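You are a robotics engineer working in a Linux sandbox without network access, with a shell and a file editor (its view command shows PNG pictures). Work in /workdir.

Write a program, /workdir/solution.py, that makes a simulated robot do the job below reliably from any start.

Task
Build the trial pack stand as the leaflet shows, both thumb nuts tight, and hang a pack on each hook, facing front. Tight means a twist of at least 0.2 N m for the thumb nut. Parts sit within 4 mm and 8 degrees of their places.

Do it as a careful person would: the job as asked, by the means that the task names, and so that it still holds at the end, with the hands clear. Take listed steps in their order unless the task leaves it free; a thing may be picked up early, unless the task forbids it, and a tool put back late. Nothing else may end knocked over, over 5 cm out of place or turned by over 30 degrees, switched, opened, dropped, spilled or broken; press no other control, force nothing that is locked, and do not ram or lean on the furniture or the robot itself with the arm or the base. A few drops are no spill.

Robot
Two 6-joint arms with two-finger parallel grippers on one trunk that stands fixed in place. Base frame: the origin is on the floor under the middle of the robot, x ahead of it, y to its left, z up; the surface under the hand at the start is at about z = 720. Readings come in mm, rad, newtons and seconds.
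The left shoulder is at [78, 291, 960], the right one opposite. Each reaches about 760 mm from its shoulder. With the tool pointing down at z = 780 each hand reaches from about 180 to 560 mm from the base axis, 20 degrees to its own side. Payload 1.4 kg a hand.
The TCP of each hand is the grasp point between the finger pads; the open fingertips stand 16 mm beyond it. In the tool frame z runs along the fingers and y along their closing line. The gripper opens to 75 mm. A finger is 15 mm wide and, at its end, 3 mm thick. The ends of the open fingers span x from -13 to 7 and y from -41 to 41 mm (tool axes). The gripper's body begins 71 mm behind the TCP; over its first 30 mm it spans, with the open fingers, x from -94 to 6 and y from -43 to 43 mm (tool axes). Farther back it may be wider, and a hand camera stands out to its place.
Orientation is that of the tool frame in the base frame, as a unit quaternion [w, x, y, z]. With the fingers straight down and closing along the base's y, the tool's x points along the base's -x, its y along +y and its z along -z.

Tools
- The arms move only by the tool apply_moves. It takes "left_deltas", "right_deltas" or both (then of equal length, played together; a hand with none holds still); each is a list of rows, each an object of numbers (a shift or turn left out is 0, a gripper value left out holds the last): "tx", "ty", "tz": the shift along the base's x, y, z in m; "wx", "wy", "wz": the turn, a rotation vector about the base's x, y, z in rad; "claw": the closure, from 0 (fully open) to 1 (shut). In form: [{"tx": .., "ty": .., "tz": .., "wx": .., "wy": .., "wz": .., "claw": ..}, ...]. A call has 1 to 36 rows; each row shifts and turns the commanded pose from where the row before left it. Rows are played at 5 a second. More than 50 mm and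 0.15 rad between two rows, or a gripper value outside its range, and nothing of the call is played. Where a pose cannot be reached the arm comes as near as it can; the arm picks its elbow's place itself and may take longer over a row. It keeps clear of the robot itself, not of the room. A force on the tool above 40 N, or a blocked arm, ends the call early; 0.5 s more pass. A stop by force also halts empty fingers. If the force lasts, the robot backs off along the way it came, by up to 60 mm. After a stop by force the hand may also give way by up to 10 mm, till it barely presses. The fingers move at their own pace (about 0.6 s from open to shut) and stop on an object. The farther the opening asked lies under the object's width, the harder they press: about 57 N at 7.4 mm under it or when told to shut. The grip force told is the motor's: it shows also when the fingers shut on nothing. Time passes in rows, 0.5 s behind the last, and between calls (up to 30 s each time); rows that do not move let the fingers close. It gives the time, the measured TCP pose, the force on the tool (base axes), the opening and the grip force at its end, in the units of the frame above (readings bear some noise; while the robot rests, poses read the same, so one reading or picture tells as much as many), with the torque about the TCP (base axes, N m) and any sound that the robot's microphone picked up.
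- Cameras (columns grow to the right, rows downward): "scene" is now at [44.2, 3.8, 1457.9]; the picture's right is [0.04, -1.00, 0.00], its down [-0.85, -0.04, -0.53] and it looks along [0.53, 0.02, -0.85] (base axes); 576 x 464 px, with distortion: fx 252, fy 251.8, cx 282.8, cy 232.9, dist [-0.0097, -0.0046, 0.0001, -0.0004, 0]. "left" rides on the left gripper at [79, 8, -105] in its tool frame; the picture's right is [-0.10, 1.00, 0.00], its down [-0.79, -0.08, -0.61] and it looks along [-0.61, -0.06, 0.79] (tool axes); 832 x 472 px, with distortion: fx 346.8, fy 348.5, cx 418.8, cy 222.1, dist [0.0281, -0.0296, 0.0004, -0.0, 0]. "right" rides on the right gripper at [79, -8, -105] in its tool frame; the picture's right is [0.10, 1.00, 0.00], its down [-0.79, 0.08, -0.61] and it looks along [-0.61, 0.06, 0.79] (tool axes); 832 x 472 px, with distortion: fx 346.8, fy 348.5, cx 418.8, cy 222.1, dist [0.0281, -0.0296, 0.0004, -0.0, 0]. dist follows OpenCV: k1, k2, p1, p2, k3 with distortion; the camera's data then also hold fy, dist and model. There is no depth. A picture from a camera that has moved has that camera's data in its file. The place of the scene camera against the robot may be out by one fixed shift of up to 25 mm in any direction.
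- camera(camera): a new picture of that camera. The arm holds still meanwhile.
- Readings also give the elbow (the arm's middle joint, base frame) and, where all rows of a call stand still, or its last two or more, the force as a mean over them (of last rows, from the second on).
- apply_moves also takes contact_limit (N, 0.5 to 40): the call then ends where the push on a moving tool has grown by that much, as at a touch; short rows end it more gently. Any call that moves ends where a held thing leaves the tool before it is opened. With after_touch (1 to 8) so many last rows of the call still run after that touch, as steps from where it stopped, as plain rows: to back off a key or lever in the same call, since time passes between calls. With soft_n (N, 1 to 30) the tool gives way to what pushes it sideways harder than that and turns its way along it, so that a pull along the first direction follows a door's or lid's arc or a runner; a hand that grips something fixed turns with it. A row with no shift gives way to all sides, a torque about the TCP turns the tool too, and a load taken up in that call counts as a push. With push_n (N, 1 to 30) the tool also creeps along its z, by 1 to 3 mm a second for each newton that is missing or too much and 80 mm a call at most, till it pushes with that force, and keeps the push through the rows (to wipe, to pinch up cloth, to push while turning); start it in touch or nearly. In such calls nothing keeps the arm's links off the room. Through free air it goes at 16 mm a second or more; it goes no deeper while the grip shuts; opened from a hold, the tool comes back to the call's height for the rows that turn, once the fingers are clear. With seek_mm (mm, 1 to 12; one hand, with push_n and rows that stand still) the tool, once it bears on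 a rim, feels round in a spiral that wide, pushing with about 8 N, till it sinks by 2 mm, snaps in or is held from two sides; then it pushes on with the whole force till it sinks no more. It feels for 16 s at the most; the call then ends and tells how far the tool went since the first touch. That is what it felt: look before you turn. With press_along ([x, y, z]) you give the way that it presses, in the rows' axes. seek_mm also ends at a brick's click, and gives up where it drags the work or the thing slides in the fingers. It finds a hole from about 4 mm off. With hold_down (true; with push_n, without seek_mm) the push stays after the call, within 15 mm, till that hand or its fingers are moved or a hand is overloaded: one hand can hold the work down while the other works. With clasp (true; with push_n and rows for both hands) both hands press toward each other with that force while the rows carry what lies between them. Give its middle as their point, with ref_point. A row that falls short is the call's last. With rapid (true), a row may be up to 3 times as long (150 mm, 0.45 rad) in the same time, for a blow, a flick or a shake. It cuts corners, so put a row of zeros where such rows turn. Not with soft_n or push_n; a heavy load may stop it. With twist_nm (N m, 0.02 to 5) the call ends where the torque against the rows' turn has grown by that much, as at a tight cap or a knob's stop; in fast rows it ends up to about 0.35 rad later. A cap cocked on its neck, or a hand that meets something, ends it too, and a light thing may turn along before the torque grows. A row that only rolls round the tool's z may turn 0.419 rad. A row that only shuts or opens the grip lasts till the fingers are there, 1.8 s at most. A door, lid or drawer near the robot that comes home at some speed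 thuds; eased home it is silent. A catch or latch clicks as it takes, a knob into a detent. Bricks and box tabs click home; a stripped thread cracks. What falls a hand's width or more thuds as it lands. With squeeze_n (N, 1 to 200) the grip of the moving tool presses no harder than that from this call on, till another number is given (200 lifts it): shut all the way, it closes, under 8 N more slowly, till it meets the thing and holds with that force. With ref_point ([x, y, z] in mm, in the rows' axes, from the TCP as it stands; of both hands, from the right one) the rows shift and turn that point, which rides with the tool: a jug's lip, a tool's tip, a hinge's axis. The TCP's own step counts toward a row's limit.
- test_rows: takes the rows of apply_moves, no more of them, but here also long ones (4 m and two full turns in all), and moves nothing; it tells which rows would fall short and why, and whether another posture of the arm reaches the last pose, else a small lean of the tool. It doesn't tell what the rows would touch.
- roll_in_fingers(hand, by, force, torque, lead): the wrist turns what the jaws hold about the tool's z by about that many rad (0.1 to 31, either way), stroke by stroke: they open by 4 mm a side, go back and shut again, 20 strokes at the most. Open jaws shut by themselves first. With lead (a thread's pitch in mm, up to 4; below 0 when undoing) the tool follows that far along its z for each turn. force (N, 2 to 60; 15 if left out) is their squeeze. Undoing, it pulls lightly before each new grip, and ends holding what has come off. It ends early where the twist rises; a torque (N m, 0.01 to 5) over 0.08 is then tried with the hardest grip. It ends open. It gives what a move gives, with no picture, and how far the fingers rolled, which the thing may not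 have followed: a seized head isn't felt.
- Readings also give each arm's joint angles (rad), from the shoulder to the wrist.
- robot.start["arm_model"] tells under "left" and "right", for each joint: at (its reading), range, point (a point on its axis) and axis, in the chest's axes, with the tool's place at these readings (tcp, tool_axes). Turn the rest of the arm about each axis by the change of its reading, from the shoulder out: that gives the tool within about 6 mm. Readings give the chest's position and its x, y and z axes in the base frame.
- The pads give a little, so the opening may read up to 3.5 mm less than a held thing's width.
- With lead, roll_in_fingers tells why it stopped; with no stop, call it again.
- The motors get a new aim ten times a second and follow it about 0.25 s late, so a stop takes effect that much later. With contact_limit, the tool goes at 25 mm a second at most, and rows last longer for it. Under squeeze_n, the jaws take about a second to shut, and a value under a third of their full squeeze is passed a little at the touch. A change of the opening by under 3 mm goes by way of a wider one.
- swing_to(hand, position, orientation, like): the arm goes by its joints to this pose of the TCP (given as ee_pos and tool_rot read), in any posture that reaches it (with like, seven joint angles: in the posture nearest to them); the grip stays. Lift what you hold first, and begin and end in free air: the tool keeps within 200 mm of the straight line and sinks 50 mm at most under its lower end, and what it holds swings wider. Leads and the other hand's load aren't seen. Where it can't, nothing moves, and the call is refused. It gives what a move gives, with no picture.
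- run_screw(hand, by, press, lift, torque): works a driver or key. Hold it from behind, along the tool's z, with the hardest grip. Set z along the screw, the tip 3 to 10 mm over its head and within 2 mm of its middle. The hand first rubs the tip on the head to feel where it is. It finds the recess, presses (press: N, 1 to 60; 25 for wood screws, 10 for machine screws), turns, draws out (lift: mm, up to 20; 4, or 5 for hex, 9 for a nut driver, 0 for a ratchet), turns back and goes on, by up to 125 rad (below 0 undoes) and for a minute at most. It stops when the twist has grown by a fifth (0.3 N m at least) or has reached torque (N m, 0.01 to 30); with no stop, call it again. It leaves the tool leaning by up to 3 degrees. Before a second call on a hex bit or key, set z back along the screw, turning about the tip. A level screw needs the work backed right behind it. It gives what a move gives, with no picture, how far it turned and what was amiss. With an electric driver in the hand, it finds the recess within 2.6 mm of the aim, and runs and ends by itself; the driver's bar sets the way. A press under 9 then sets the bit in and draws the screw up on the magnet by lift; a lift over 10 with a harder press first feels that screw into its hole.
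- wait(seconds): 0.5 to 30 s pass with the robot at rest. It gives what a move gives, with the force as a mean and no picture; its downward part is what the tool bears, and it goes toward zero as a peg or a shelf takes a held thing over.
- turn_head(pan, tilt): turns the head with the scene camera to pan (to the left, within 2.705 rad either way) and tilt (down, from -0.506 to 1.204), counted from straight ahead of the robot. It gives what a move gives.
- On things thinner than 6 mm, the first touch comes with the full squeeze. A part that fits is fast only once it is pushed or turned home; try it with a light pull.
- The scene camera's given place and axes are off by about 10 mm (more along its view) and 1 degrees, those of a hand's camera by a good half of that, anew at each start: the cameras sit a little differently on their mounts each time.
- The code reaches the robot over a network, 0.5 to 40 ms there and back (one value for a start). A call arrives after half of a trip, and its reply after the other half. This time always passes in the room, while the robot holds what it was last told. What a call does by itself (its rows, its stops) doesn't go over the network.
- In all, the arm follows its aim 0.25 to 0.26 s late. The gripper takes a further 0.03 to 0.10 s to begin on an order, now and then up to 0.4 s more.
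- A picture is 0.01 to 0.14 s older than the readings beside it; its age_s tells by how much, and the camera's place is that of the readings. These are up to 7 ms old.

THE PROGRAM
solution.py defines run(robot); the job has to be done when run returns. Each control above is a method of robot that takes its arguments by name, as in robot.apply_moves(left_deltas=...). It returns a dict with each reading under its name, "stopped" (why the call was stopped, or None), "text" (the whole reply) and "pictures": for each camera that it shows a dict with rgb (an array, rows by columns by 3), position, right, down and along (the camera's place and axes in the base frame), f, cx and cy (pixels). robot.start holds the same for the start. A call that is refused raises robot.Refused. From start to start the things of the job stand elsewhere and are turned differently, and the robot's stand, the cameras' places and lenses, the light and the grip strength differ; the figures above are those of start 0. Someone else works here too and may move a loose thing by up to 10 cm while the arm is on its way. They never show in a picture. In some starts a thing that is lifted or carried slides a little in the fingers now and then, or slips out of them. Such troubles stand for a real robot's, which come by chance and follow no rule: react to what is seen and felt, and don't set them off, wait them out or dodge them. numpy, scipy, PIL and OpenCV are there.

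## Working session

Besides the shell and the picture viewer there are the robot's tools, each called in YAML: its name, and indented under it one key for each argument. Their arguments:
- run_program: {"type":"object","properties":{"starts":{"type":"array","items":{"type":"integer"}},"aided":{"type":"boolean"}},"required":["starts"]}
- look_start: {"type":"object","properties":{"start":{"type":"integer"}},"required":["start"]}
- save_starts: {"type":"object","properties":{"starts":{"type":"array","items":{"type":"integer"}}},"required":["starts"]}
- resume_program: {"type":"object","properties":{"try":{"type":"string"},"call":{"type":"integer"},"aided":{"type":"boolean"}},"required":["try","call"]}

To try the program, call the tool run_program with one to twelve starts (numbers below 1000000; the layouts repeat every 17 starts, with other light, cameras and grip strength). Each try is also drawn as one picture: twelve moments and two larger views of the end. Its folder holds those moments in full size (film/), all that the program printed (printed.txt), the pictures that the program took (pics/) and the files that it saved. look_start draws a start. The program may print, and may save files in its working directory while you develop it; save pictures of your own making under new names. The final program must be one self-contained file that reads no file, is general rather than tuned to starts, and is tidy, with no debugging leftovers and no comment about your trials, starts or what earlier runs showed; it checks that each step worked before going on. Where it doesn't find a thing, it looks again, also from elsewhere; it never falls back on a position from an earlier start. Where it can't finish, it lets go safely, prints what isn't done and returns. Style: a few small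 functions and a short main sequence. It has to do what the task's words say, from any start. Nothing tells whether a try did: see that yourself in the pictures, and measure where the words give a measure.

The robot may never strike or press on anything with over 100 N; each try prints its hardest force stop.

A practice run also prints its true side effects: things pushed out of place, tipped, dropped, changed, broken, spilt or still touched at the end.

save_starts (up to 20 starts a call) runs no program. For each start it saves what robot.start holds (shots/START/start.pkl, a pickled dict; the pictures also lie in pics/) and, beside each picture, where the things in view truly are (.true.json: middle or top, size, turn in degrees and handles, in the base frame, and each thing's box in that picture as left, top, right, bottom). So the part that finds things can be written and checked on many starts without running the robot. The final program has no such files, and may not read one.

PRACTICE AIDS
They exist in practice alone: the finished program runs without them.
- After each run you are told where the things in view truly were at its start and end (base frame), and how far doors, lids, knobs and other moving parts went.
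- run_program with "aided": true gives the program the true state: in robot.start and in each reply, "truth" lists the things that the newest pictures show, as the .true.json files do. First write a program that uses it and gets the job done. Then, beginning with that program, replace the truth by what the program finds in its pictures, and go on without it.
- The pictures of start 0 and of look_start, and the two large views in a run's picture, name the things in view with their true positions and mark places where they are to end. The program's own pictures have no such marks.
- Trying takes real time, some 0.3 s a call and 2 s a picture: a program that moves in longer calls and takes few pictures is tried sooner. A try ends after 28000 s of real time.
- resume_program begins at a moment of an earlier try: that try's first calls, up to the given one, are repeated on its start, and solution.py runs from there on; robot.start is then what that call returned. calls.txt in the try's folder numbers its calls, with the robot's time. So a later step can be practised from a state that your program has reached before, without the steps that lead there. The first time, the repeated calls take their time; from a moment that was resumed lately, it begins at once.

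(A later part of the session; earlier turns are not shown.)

```bash
cd /workdir/runs/002_start1; ls -la . pics film; cat calls.txt; cat .link 2>/dev/null | head; python3 -c "
from PIL import Image
import glob
fs=sorted(glob.glob('pics/*left.png'))
print(fs)
W=Image.new('RGB',(832*2,472*3))
for i,f in enumerate(fs[-6:]): W.paste(Image.open(f).rotate(180),((i%2)*832,(i//2)*472))
W.save('/tmp/a.png')"
```

```text
.:
total 944
drwxr-xr-x 4 agent agent   4096 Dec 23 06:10 .
drwxr-xr-x 3 agent agent   4096 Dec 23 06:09 ..
-rw-r--r-- 1 agent agent    275 Jan  1  1970 calls.txt
drwxr-xr-x 2 agent agent   4096 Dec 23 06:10 film
-rw-r--r-- 1 agent agent 935789 Jan  1  1970 film.png
drwxr-xr-x 2 agent agent   4096 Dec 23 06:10 pics
-rw-r--r-- 1 agent agent   2007 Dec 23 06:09 printed.txt
-rw-r--r-- 1 agent agent   1457 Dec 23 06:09 solution.py

film:
total 2224
drwxr-xr-x 2 agent agent   4096 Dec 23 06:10 .
drwxr-xr-x 4 agent agent   4096 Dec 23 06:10 ..
-rw-r--r-- 1 agent agent 192661 Jan  1  1970 00_0s.png
-rw-r--r-- 1 agent agent 192661 Jan  1  1970 01_0s.png
-rw-r--r-- 1 agent agent 177416 Jan  1  1970 02_5s.png
-rw-r--r-- 1 agent agent 177416 Jan  1  1970 03_5s.png
-rw-r--r-- 1 agent agent 177416 Jan  1  1970 04_5s.png
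-rw-r--r-- 1 agent agent 172537 Jan  1  1970 05_11s.png
-rw-r--r-- 1 agent agent 172537 Jan  1  1970 06_11s.png
-rw-r--r-- 1 agent agent 196318 Jan  1  1970 07_14s.png
-rw-r--r-- 1 agent agent 196318 Jan  1  1970 08_14s.png
-rw-r--r-- 1 agent agent 196318 Jan  1  1970 09_14s.png
-rw-r--r-- 1 agent agent 196035 Jan  1  1970 10_14s.png
-rw-r--r-- 1 agent agent 196035 Jan  1  1970 11_14s.png

pics:
total 4860
drwxr-xr-x 2 agent agent   4096 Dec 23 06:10 .
drwxr-xr-x 4 agent agent   4096 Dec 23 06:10 ..
-rw-r--r-- 1 agent agent    273 Jan  1  1970 000_left.json
-rw-r--r-- 1 agent agent 543939 Jan  1  1970 000_left.png
-rw-r--r-- 1 agent agent    271 Jan  1  1970 000_right.json
-rw-r--r-- 1 agent agent 489433 Jan  1  1970 000_right.png
-rw-r--r-- 1 agent agent    273 Jan  1  1970 000_scene.json
-rw-r--r-- 1 agent agent 308659 Jan  1  1970 000_scene.png
-rw-r--r-- 1 agent agent    271 Jan  1  1970 003_left.json
-rw-r--r-- 1 agent agent 540149 Jan  1  1970 003_left.png
-rw-r--r-- 1 agent agent    271 Jan  1  1970 006_left.json
-rw-r--r-- 1 agent agent 550498 Jan  1  1970 006_left.png
-rw-r--r-- 1 agent agent    269 Jan  1  1970 008_left.json
-rw-r--r-- 1 agent agent 538133 Jan  1  1970 008_left.png
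-rw-r--r-- 1 agent agent    271 Jan  1  1970 010_left.json
-rw-r--r-- 1 agent agent 544345 Jan  1  1970 010_left.png
-rw-r--r-- 1 agent agent    269 Jan  1  1970 012_left.json
-rw-r--r-- 1 agent agent 539076 Jan  1  1970 012_left.png
-rw-r--r-- 1 agent agent    271 Jan  1  1970 015_left.json
-rw-r--r-- 1 agent agent 546698 Jan  1  1970 015_left.png
-rw-r--r-- 1 agent agent    273 Jan  1  1970 017_scene.json
-rw-r--r-- 1 agent agent 309527 Jan  1  1970 017_scene.png
1 2.2 s apply_moves
2 4.3 s apply_moves
3 4.3 s camera
4 5.5 s apply_moves
5 5.5 s camera
6 7.0 s apply_moves
7 7.1 s camera
8 8.2 s apply_moves
9 8.2 s camera
10 9.8 s apply_moves
11 9.8 s camera
12 11.0 s apply_moves
13 11.0 s camera
14 14.2 s apply_moves
15 14.2 s camera
['pics/000_left.png', 'pics/003_left.png', 'pics/006_left.png', 'pics/008_left.png', 'pics/010_left.png', 'pics/012_left.png', 'pics/015_left.png']
```

View /tmp/a.png

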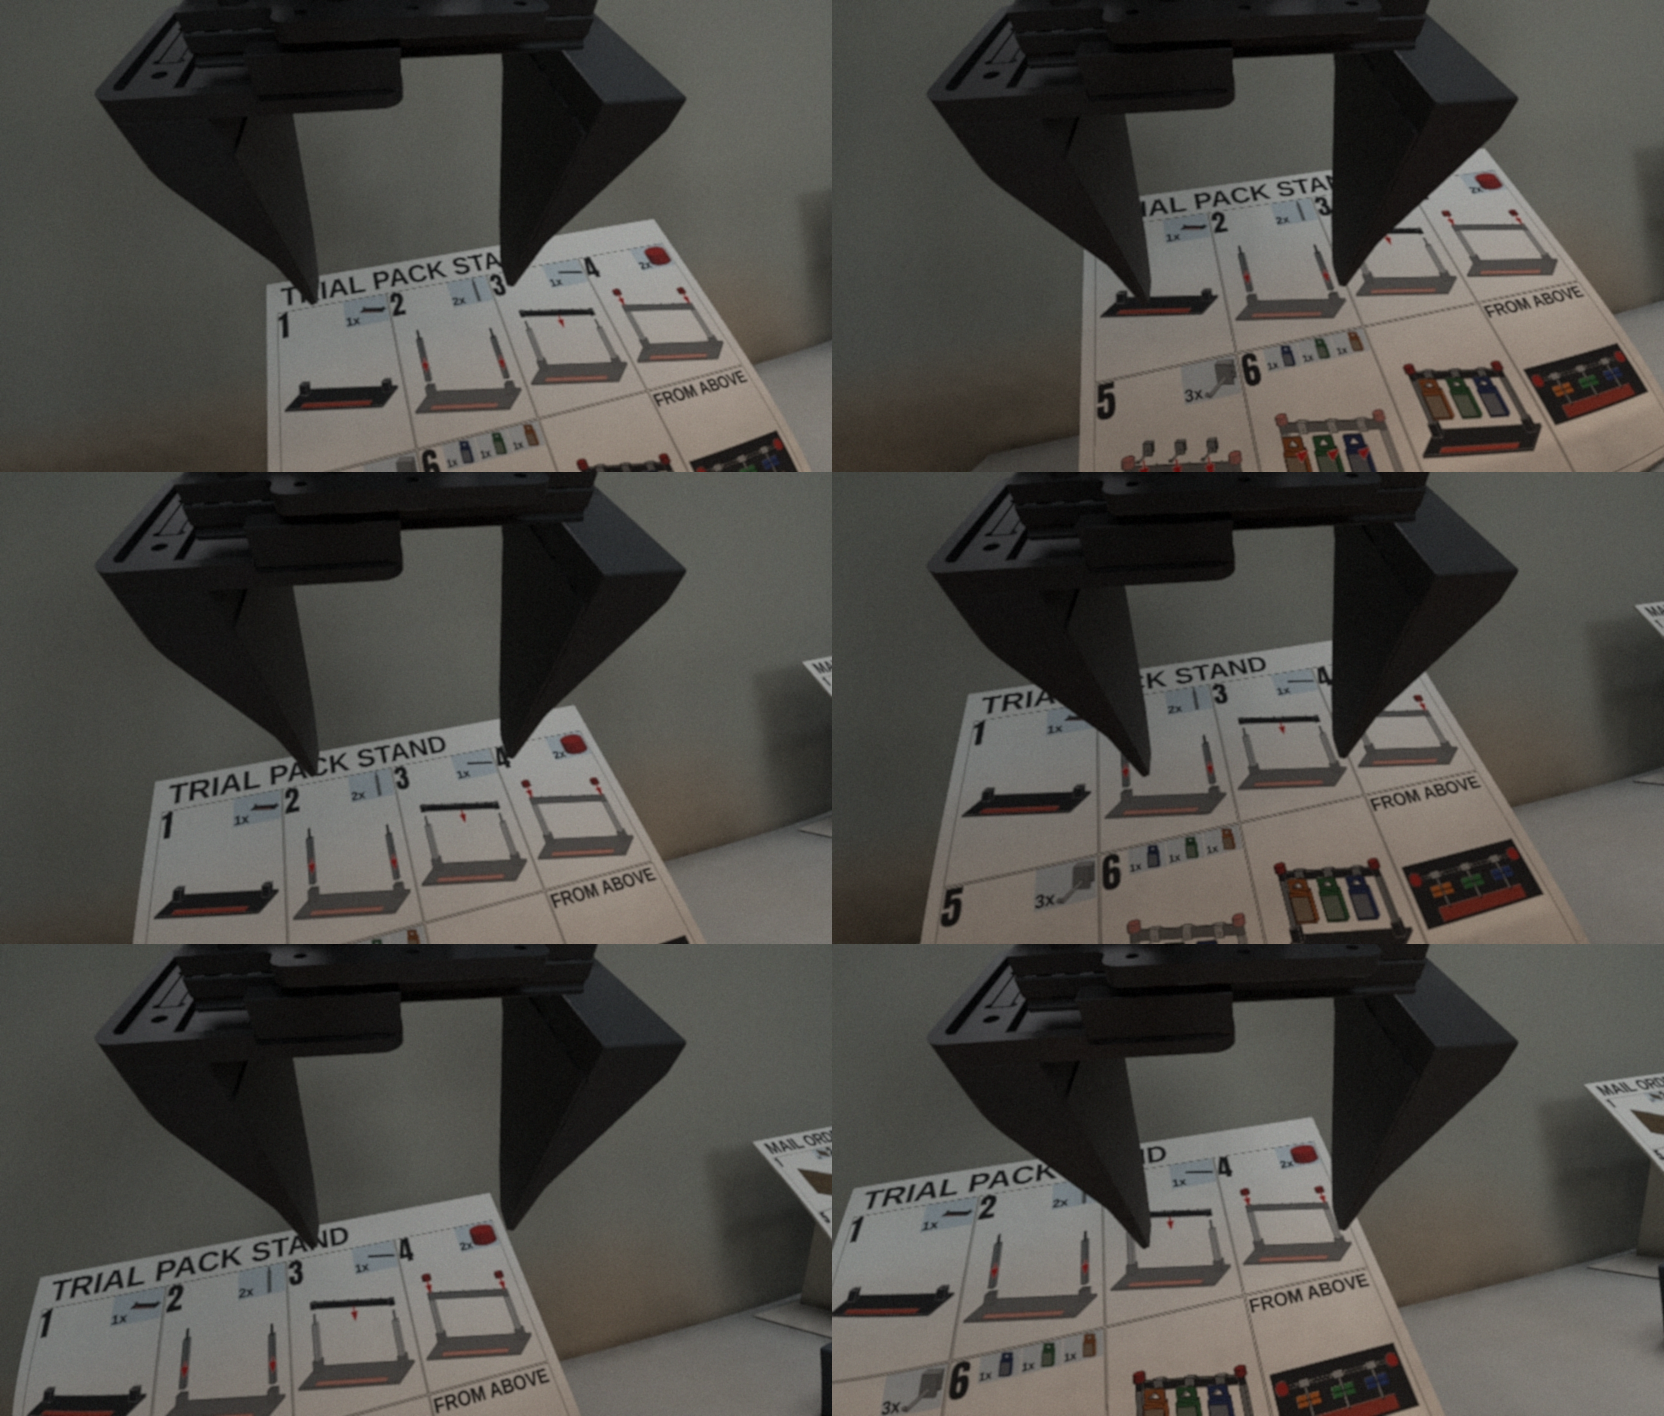

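```bash
cd /workdir; cat > dev/head0.py <<'E'
import numpy as np, os
from scipy.spatial.transform import Rotation as Rot
def quat2R(q): return Rot.from_quat([q[1],q[2],q[3],q[0]]).as_matrix()
DOWN=np.diag([-1.,1,-1])
def Rz(a): return Rot.from_euler('z',a,degrees=True).as_matrix()
def Ry(a): return Rot.from_euler('y',a,degrees=True).as_matrix()
def Rx(a): return Rot.from_euler('x',a,degrees=True).as_matrix()
class X:
    def __init__(s,robot):
        s.r=robot; st=robot.start
        s.cmd={h:[np.array(st[h+'_ee_pos']),quat2R(st[h+'_tool_rot'])] for h in('left','right')}
    def move(s,h,p,R,claw=None,**kw):
        cmd=s.cmd
        p=np.array(p,float)
        d=p-cmd[h][0]; w=Rot.from_matrix(R@cmd[h][1].T).as_rotvec()
        n=int(max(np.linalg.norm(d)/30,np.linalg.norm(w)/0.12))+1
        row=dict(tx=d[0]/n/1e3,ty=d[1]/n/1e3,tz=d[2]/n/1e3,wx=w[0]/n,wy=w[1]/n,wz=w[2]/n)
        if claw is not None: row['claw']=claw
        r=s.r.apply_moves(**{h+'_deltas':[row]*n},**kw)
        cmd[h]=[p,R]
        print(h,p.round(1),'->',r[h+'_ee_pos'],np.degrees(Rot.from_matrix(quat2R(r[h+'_tool_rot'])@R.T).as_rotvec()).round(2),r['stopped'],r[h+'_ft_force'],r[h+'_width'],r[h+'_joint angles'])
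        return r
    def pic(s,c): return s.r.camera(camera=c)['pictures'][c]
E
cat dev/head0.py > solution.py; cat >> solution.py <<'E'
def run(robot):
    x=X(robot)
    x.move('right',[330,-300,980],DOWN)
    for y in (180,80,-20):
        x.move('left',[540,y,900],Ry(-20)@DOWN)
        x.move('left',[560,y,840],Ry(-20)@DOWN); x.pic('left')
        x.move('left',[540,y,900],Ry(-20)@DOWN)
    x.move('left',[470,150,800],DOWN); x.pic('left')
    x.move('left',[360,150,780],DOWN); x.pic('left')
    x.move('left',[360,60,780],DOWN); x.pic('left')
    x.move('left',[360,60,900],DOWN)
    x.move('left',[330,250,860],DOWN); x.pic('left')
    x.move('left',[330,350,860],DOWN); x.pic('left')
    x.move('left',[330,300,980],DOWN)
    x.move('right',[310,-210,930],DOWN); x.pic('right')
    x.move('right',[300,-210,810],DOWN); x.pic('right')
    x.move('right',[300,-210,930],DOWN)
    x.move('right',[400,-170,930],DOWN); x.pic('right')
    x.move('right',[300,-210,930],DOWN)
    x.move('right',[300,-160,930],Rz(90)@DOWN)
    x.move('right',[300,-160,810],Rz(90)@DOWN); x.pic('right')
    x.move('right',[300,-60,810],Rz(90)@DOWN);
    x.move('right',[320,-30,770],Rz(90)@DOWN); x.pic('right')
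    x.move('right',[230,-20,770],Rz(90)@DOWN); x.pic('right')
E
```

```text
(no output)
```

run_program:
  starts: [1]

```text
start 1: the program ran to its end; ended at 41 s after 41 calls; force stops 0; side effects: none; picture: runs/003_start1/film.png
truly, at the start (base frame, mm): stand base middle [441.0, 55.0, 739.0], turned -96.0 degrees; stand post middle [397.0, -159.0, 809.0], turned -81.0 degrees; stand post middle [409.0, -238.0, 809.0], turned -81.0 degrees; crossbar middle [321.0, 71.0, 731.0], turned -85.0 degrees; display hook middle [302.0, -161.0, 755.0], turned -81.0 degrees; vitamin d pack middle [367.0, 353.0, 767.0], turned -5.0 degrees; display hook middle [310.0, -213.0, 755.0], turned -81.0 degrees; probiotic pack middle [234.0, 228.0, 767.0], turned 134.0 degrees; display hook middle [318.0, -264.0, 755.0], turned -81.0 degrees; melatonin pack middle [387.0, 253.0, 767.0], turned -55.0 degrees; thumb nut middle [209.0, 96.0, 728.0], turned 34.0 degrees; thumb nut middle [207.0, -23.0, 728.0], turned -116.0 degrees; parts holder middle [344.0, -208.0, 742.0], turned -81.0 degrees; leaflet middle [649.0, 83.0, 853.0], turned -89.0 degrees; ginkgo bottle middle [355.0, -390.0, 761.0], turned -90.0 degrees; biotin bottle middle [255.0, -390.0, 758.0], turned -105.0 degrees
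truly, at the end (base frame, mm): stand base middle [441.0, 55.0, 739.0], turned -96.0 degrees; stand post middle [396.0, -159.0, 809.0], turned -81.0 degrees; crossbar middle [321.0, 71.0, 731.0], turned -85.0 degrees; vitamin d pack middle [367.0, 353.0, 767.0], turned -5.0 degrees; probiotic pack middle [234.0, 228.0, 767.0], turned 134.0 degrees; melatonin pack middle [340.0, 220.0, 736.0], turned -54.0 degrees; thumb nut middle [209.0, 96.0, 728.0], turned 34.0 degrees; thumb nut middle [207.0, -23.0, 728.0], turned -116.0 degrees; parts holder middle [344.0, -208.0, 742.0], turned -81.0 degrees; leaflet middle [649.0, 83.0, 853.0], turned -89.0 degrees
.496, 1.124, 0.0, 0.417, 1.283, 1.731, 0.468]
left [470. 150. 800.] -> [469.2, 219.5, 799.8] [ 0.11 -0.23  0.34] None [-3.6, -0.4, 2.0] 75.0 [0.176, 0.88, 0.0, 1.288, 0.972, 1.573, 0.182]
left [360. 150. 780.] -> [359.2, 220.5, 778.0] [ 0.    0.11 -0.23] None [4.8, -0.7, -2.6] 75.0 [0.229, 0.565, 0.0, 1.957, 0.621, 1.571, 0.225]
left [360.  60. 780.] -> [358.3, 130.2, 779.6] [-0.23 -0.34 -0.23] None [0.5, -0.8, 0.9] 75.0 [0.461, 0.644, 0.0, 1.81, 0.681, 1.569, 0.456]
left [360.  60. 900.] -> [358.1, 130.1, 897.0] [-0.11  0.   -0.23] None [0.0, 0.2, -2.8] 75.0 [0.461, 0.459, 0.0, 1.588, 1.094, 1.569, 0.457]
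left [330. 250. 860.] -> [327.0, 319.2, 857.8] [0.11 0.11 0.23] None [2.9, -1.0, 0.1] 75.0 [-0.061, 0.264, 0.0, 2.03, 0.852, 1.573, -0.056]
left [330. 350. 860.] -> [326.6, 420.8, 858.8] [ 0.23 -0.23  0.34] None [-4.9, -1.9, -0.4] 75.0 [-0.37, 0.33, 0.0, 1.934, 0.873, 1.573, -0.365]
left [330. 300. 980.] -> [329.1, 371.5, 976.5] [ 0.11  0.11 -0.23] None [0.0, 1.6, -3.5] 75.0 [-0.223, 0.187, 0.0, 1.634, 1.321, 1.573, -0.227]
right [ 310. -210.  930.] -> [309.4, -209.7, 930.1] [ 0.11 -0.11  0.34] None [0.9, -1.2, 2.2] 75.0 [0.298, 0.15, 0.0, 1.864, 1.126, 1.571, 0.293]
right [ 300. -210.  810.] -> [329.1, -195.7, 815.5] [ 4.13 -6.76  0.23] None [-1.0, -0.6, 16.9] 75.0 [0.305, 0.298, 0.0, 2.168, 0.541, 1.538, 0.304]
right [ 300. -210.  930.] -> [299.7, -209.7, 929.4] [0.23 0.   0.23] None [-0.7, -0.3, -2.6] 75.0 [0.307, 0.117, 0.0, 1.904, 1.121, 1.567, 0.304]
right [ 400. -170.  930.] -> [399.6, -170.4, 929.1] [ 0.34 -0.23  0.34] None [-6.7, -3.1, -1.5] 75.0 [0.325, 0.524, 0.0, 1.363, 1.25, 1.567, 0.319]
right [ 300. -210.  930.] -> [300.6, -209.3, 928.9] [ 0.23  0.23 -0.23] None [5.2, 2.7, 1.2] 75.0 [0.307, 0.124, 0.0, 1.899, 1.122, 1.567, 0.309]
right [ 300. -160.  930.] -> [299.1, -159.4, 928.5] [-0.16  0.   -0.32] None [4.5, 1.7, 1.1] 75.0 [0.658, 0.136, 0.0, 1.885, 1.121, 1.573, -0.908]
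right [ 300. -160.  810.] -> [299.6, -158.8, 811.4] [-0.   -0.32 -0.16] None [-0.3, -0.8, 2.6] 75.0 [0.66, 0.33, 0.0, 2.157, 0.649, 1.573, -0.908]
right [300. -60. 810.] -> [301.1, -60.9, 811.0] [ 0.24 -0.24  0.16] None [-3.0, -3.7, 1.4] 75.0 [0.866, 0.545, 0.0, 1.827, 0.764, 1.571, -0.709]
right [320. -30. 770.] -> [319.8, -32.4, 770.8] [0.   0.   0.16] None [-3.6, -4.6, 1.3] 75.0 [0.876, 0.74, 0.0, 1.676, 0.724, 1.571, -0.698]
right [230. -20. 770.] -> [231.0, -21.3, 768.6] [-0.16  0.16  0.16] None [2.1, 4.4, -2.8] 75.0 [1.084, 0.628, 0.0, 1.895, 0.623, 1.569, -0.49]
```

```bash
cd /workdir/runs/003_start1; head -12 printed.txt; cat > /workdir/dev/mont.py <<'E'
import sys
from PIL import Image, ImageDraw
import numpy as np
# mont.py cols scale files...   (hand pictures turned 180)
cols=int(sys.argv[1]); sc=float(sys.argv[2]); fs=sys.argv[3:]
ims=[]
for f in fs:
    im=Image.open(f).convert('RGB')
    if im.size==(832,472): im=im.rotate(180)
    a=np.asarray(im).astype(float)
    a=255*np.clip(a/np.percentile(a,99.5),0,1)**0.75
    im=Image.fromarray(a.astype(np.uint8))
    im=im.resize((int(im.width*sc),int(im.height*sc)),Image.LANCZOS)
    ImageDraw.Draw(im).text((3,3),'/'.join(f.split('/')[-3:]),fill=(255,255,0))
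    ims.append(im)
w=max(i.width for i in ims);h=max(i.height for i in ims)
W=Image.new('RGB',(w*cols,h*((len(ims)+cols-1)//cols)))
for i,im in enumerate(ims): W.paste(im,((i%cols)*w,(i//cols)*h))
W.save('/tmp/a.png')
E
ls pics/*.png; python3 /workdir/dev/mont.py 2 1 $(ls pics/0*left.png | tail -8)
```

```text
right [ 330. -300.  980.] -> [329.6, -301.6, 977.3] [-0.11 -0.11 -0.34] None [2.7, 0.9, -1.7] 75.0 [-0.005, 0.155, 0.0, 1.669, 1.316, 1.573, 0.0]
left [540. 180. 900.] -> [540.7, 176.9, 901.5] [-0.4  -0.04  0.28] None [-10.4, 2.2, -1.4] 75.0 [0.257, 0.771, 0.0, 1.065, 0.967, 1.653, 0.25]
left [560. 180. 840.] -> [559.3, 178.7, 840.4] [-0.08  0.19  0.45] None [-10.4, 2.7, 0.2] 75.0 [0.244, 0.899, 0.0, 1.082, 0.826, 1.655, 0.239]
left [540. 180. 900.] -> [539.3, 180.8, 897.8] [-0.13  0.19  0.09] None [11.2, -2.5, 0.2] 75.0 [0.251, 0.764, 0.0, 1.091, 0.949, 1.655, 0.237]
left [540.  80. 900.] -> [538.8, 79.6, 900.4] [-0.32 -0.39 -0.17] None [-9.6, 5.8, -1.6] 75.0 [0.443, 0.967, 0.0, 0.719, 1.129, 1.714, 0.417]
left [560.  80. 840.] -> [558.5, 79.8, 840.9] [-0.17 -0.04  0.32] None [-12.0, 5.4, -0.9] 75.0 [0.428, 1.098, 0.0, 0.707, 1.018, 1.714, 0.41]
left [540.  80. 900.] -> [539.5, 79.0, 896.7] [-0.21  0.08 -0.15] None [-0.6, 0.3, -2.7] 75.0 [0.443, 0.99, 0.0, 0.689, 1.145, 1.714, 0.419]
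left [540. -20. 900.] -> [541.0, 47.2, 904.0] [-0.79 -1.09 -0.14] None [-5.1, 3.2, 1.0] 75.0 [0.496, 1.157, 0.0, 0.339, 1.312, 1.731, 0.468]
left [560. -20. 840.] -> [558.9, 49.8, 840.2] [-0.17 -0.28  0.32] None [-7.7, 3.7, -0.4] 75.0 [0.478, 1.251, 0.0, 0.405, 1.166, 1.73, 0.459]
left [540. -20. 900.] -> [537.6, 50.1, 899.6] [-0.34 -0.28 -0.06] None [-7.0, 4.1, -0.3] 75.0 [0.496, 1.124, 0.0, 0.417, 1.283, 1.731, 0.468]
left [470. 150. 800.] -> [469.2, 219.5, 799.8] [ 0.11 -0.23  0.34] None [-3.6, -0.4, 2.0] 75.0 [0.176, 0.88, 0.0, 1.288, 0.972, 1.573, 0.182]
left [360. 150. 780.] -> [359.2, 220.5, 778.0] [ 0.    0.11 -0.23] None [4.8, -0.7, -2.6] 75.0 [0.229, 0.565, 0.0, 1.957, 0.621, 1.571, 0.225]
pics/000_left.png
pics/000_right.png
pics/000_scene.png
pics/005_left.png
pics/009_left.png
pics/014_left.png
pics/017_left.png
pics/020_left.png
pics/022_left.png
pics/025_left.png
pics/028_left.png
pics/031_right.png
pics/033_right.png
pics/037_right.png
pics/042_right.png
pics/045_right.png
pics/048_right.png
```

View /tmp/a.png

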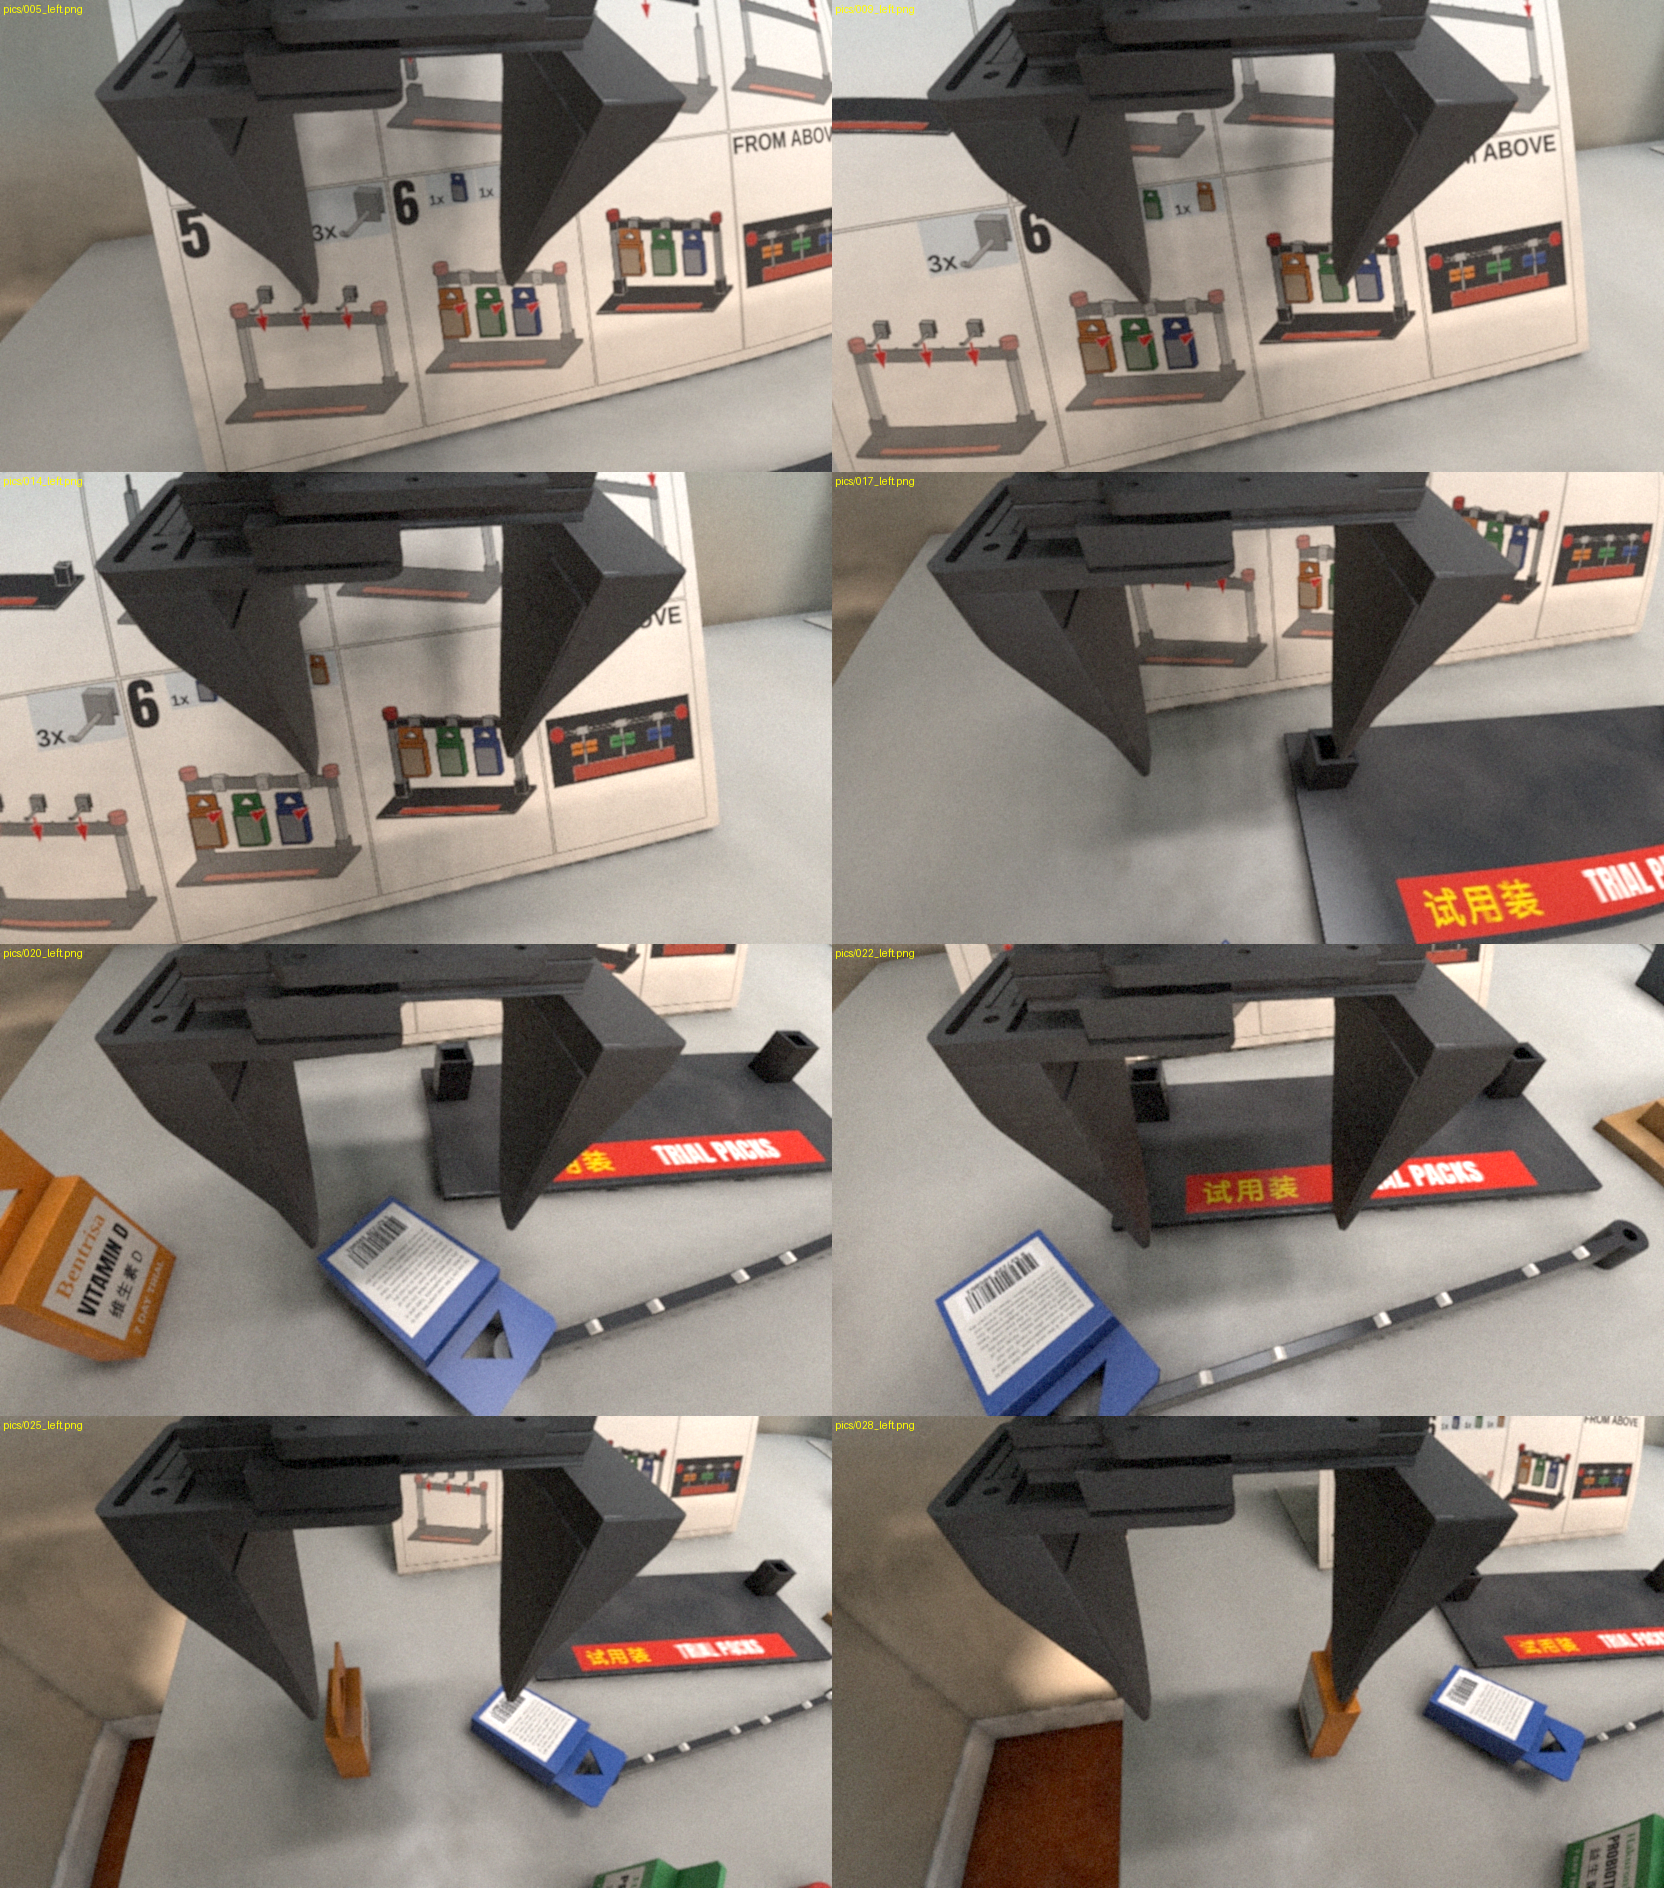

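View /workdir/runs/003_start1/film.png

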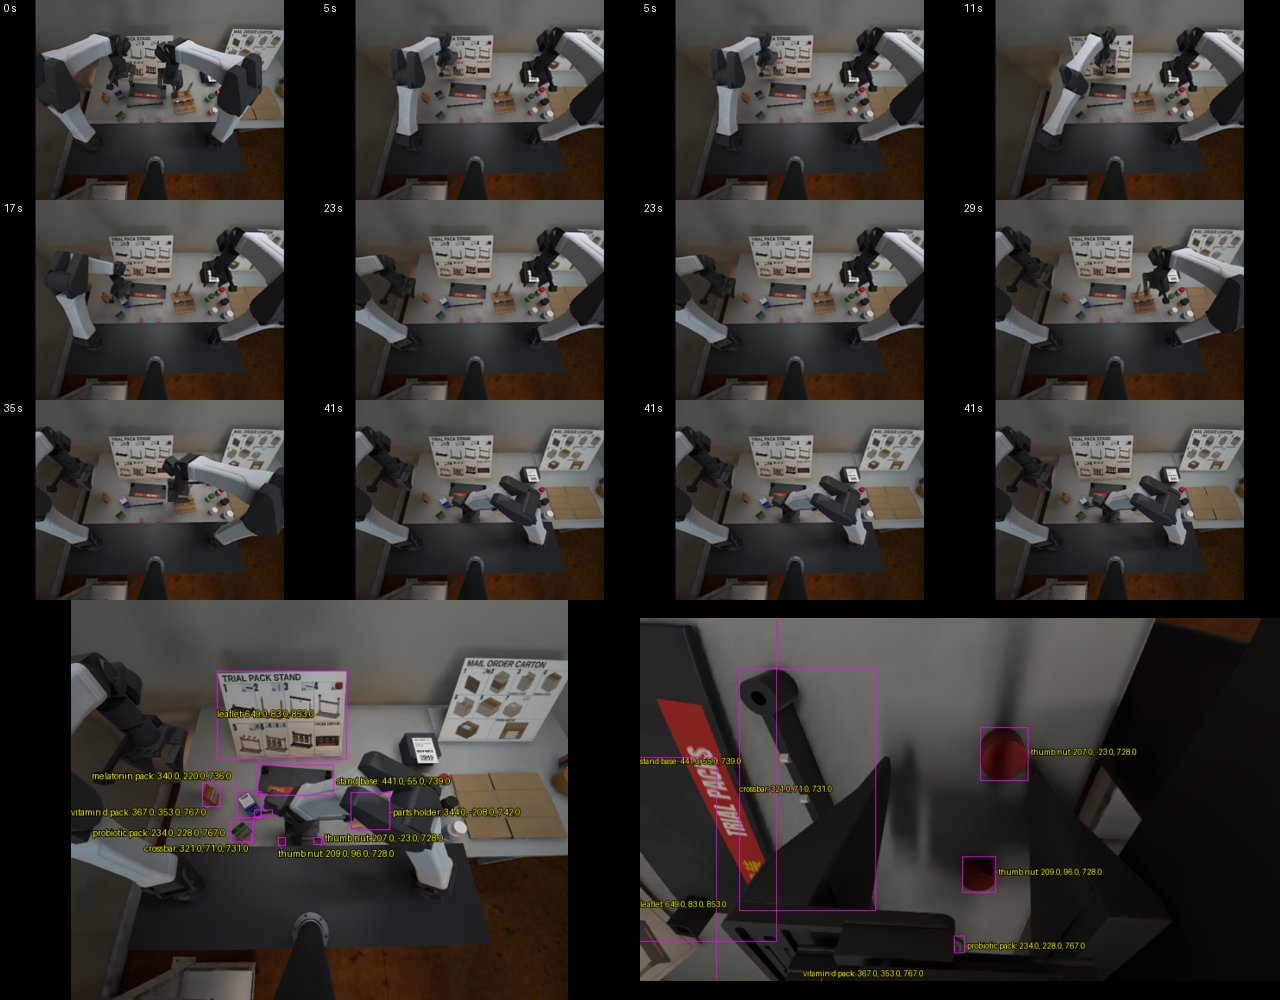

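```bash
cd /workdir/runs/003_start1; python3 /workdir/dev/mont.py 2 1.15 $(ls pics/0*right.png | tail -6)
```

```text
(no output)
```

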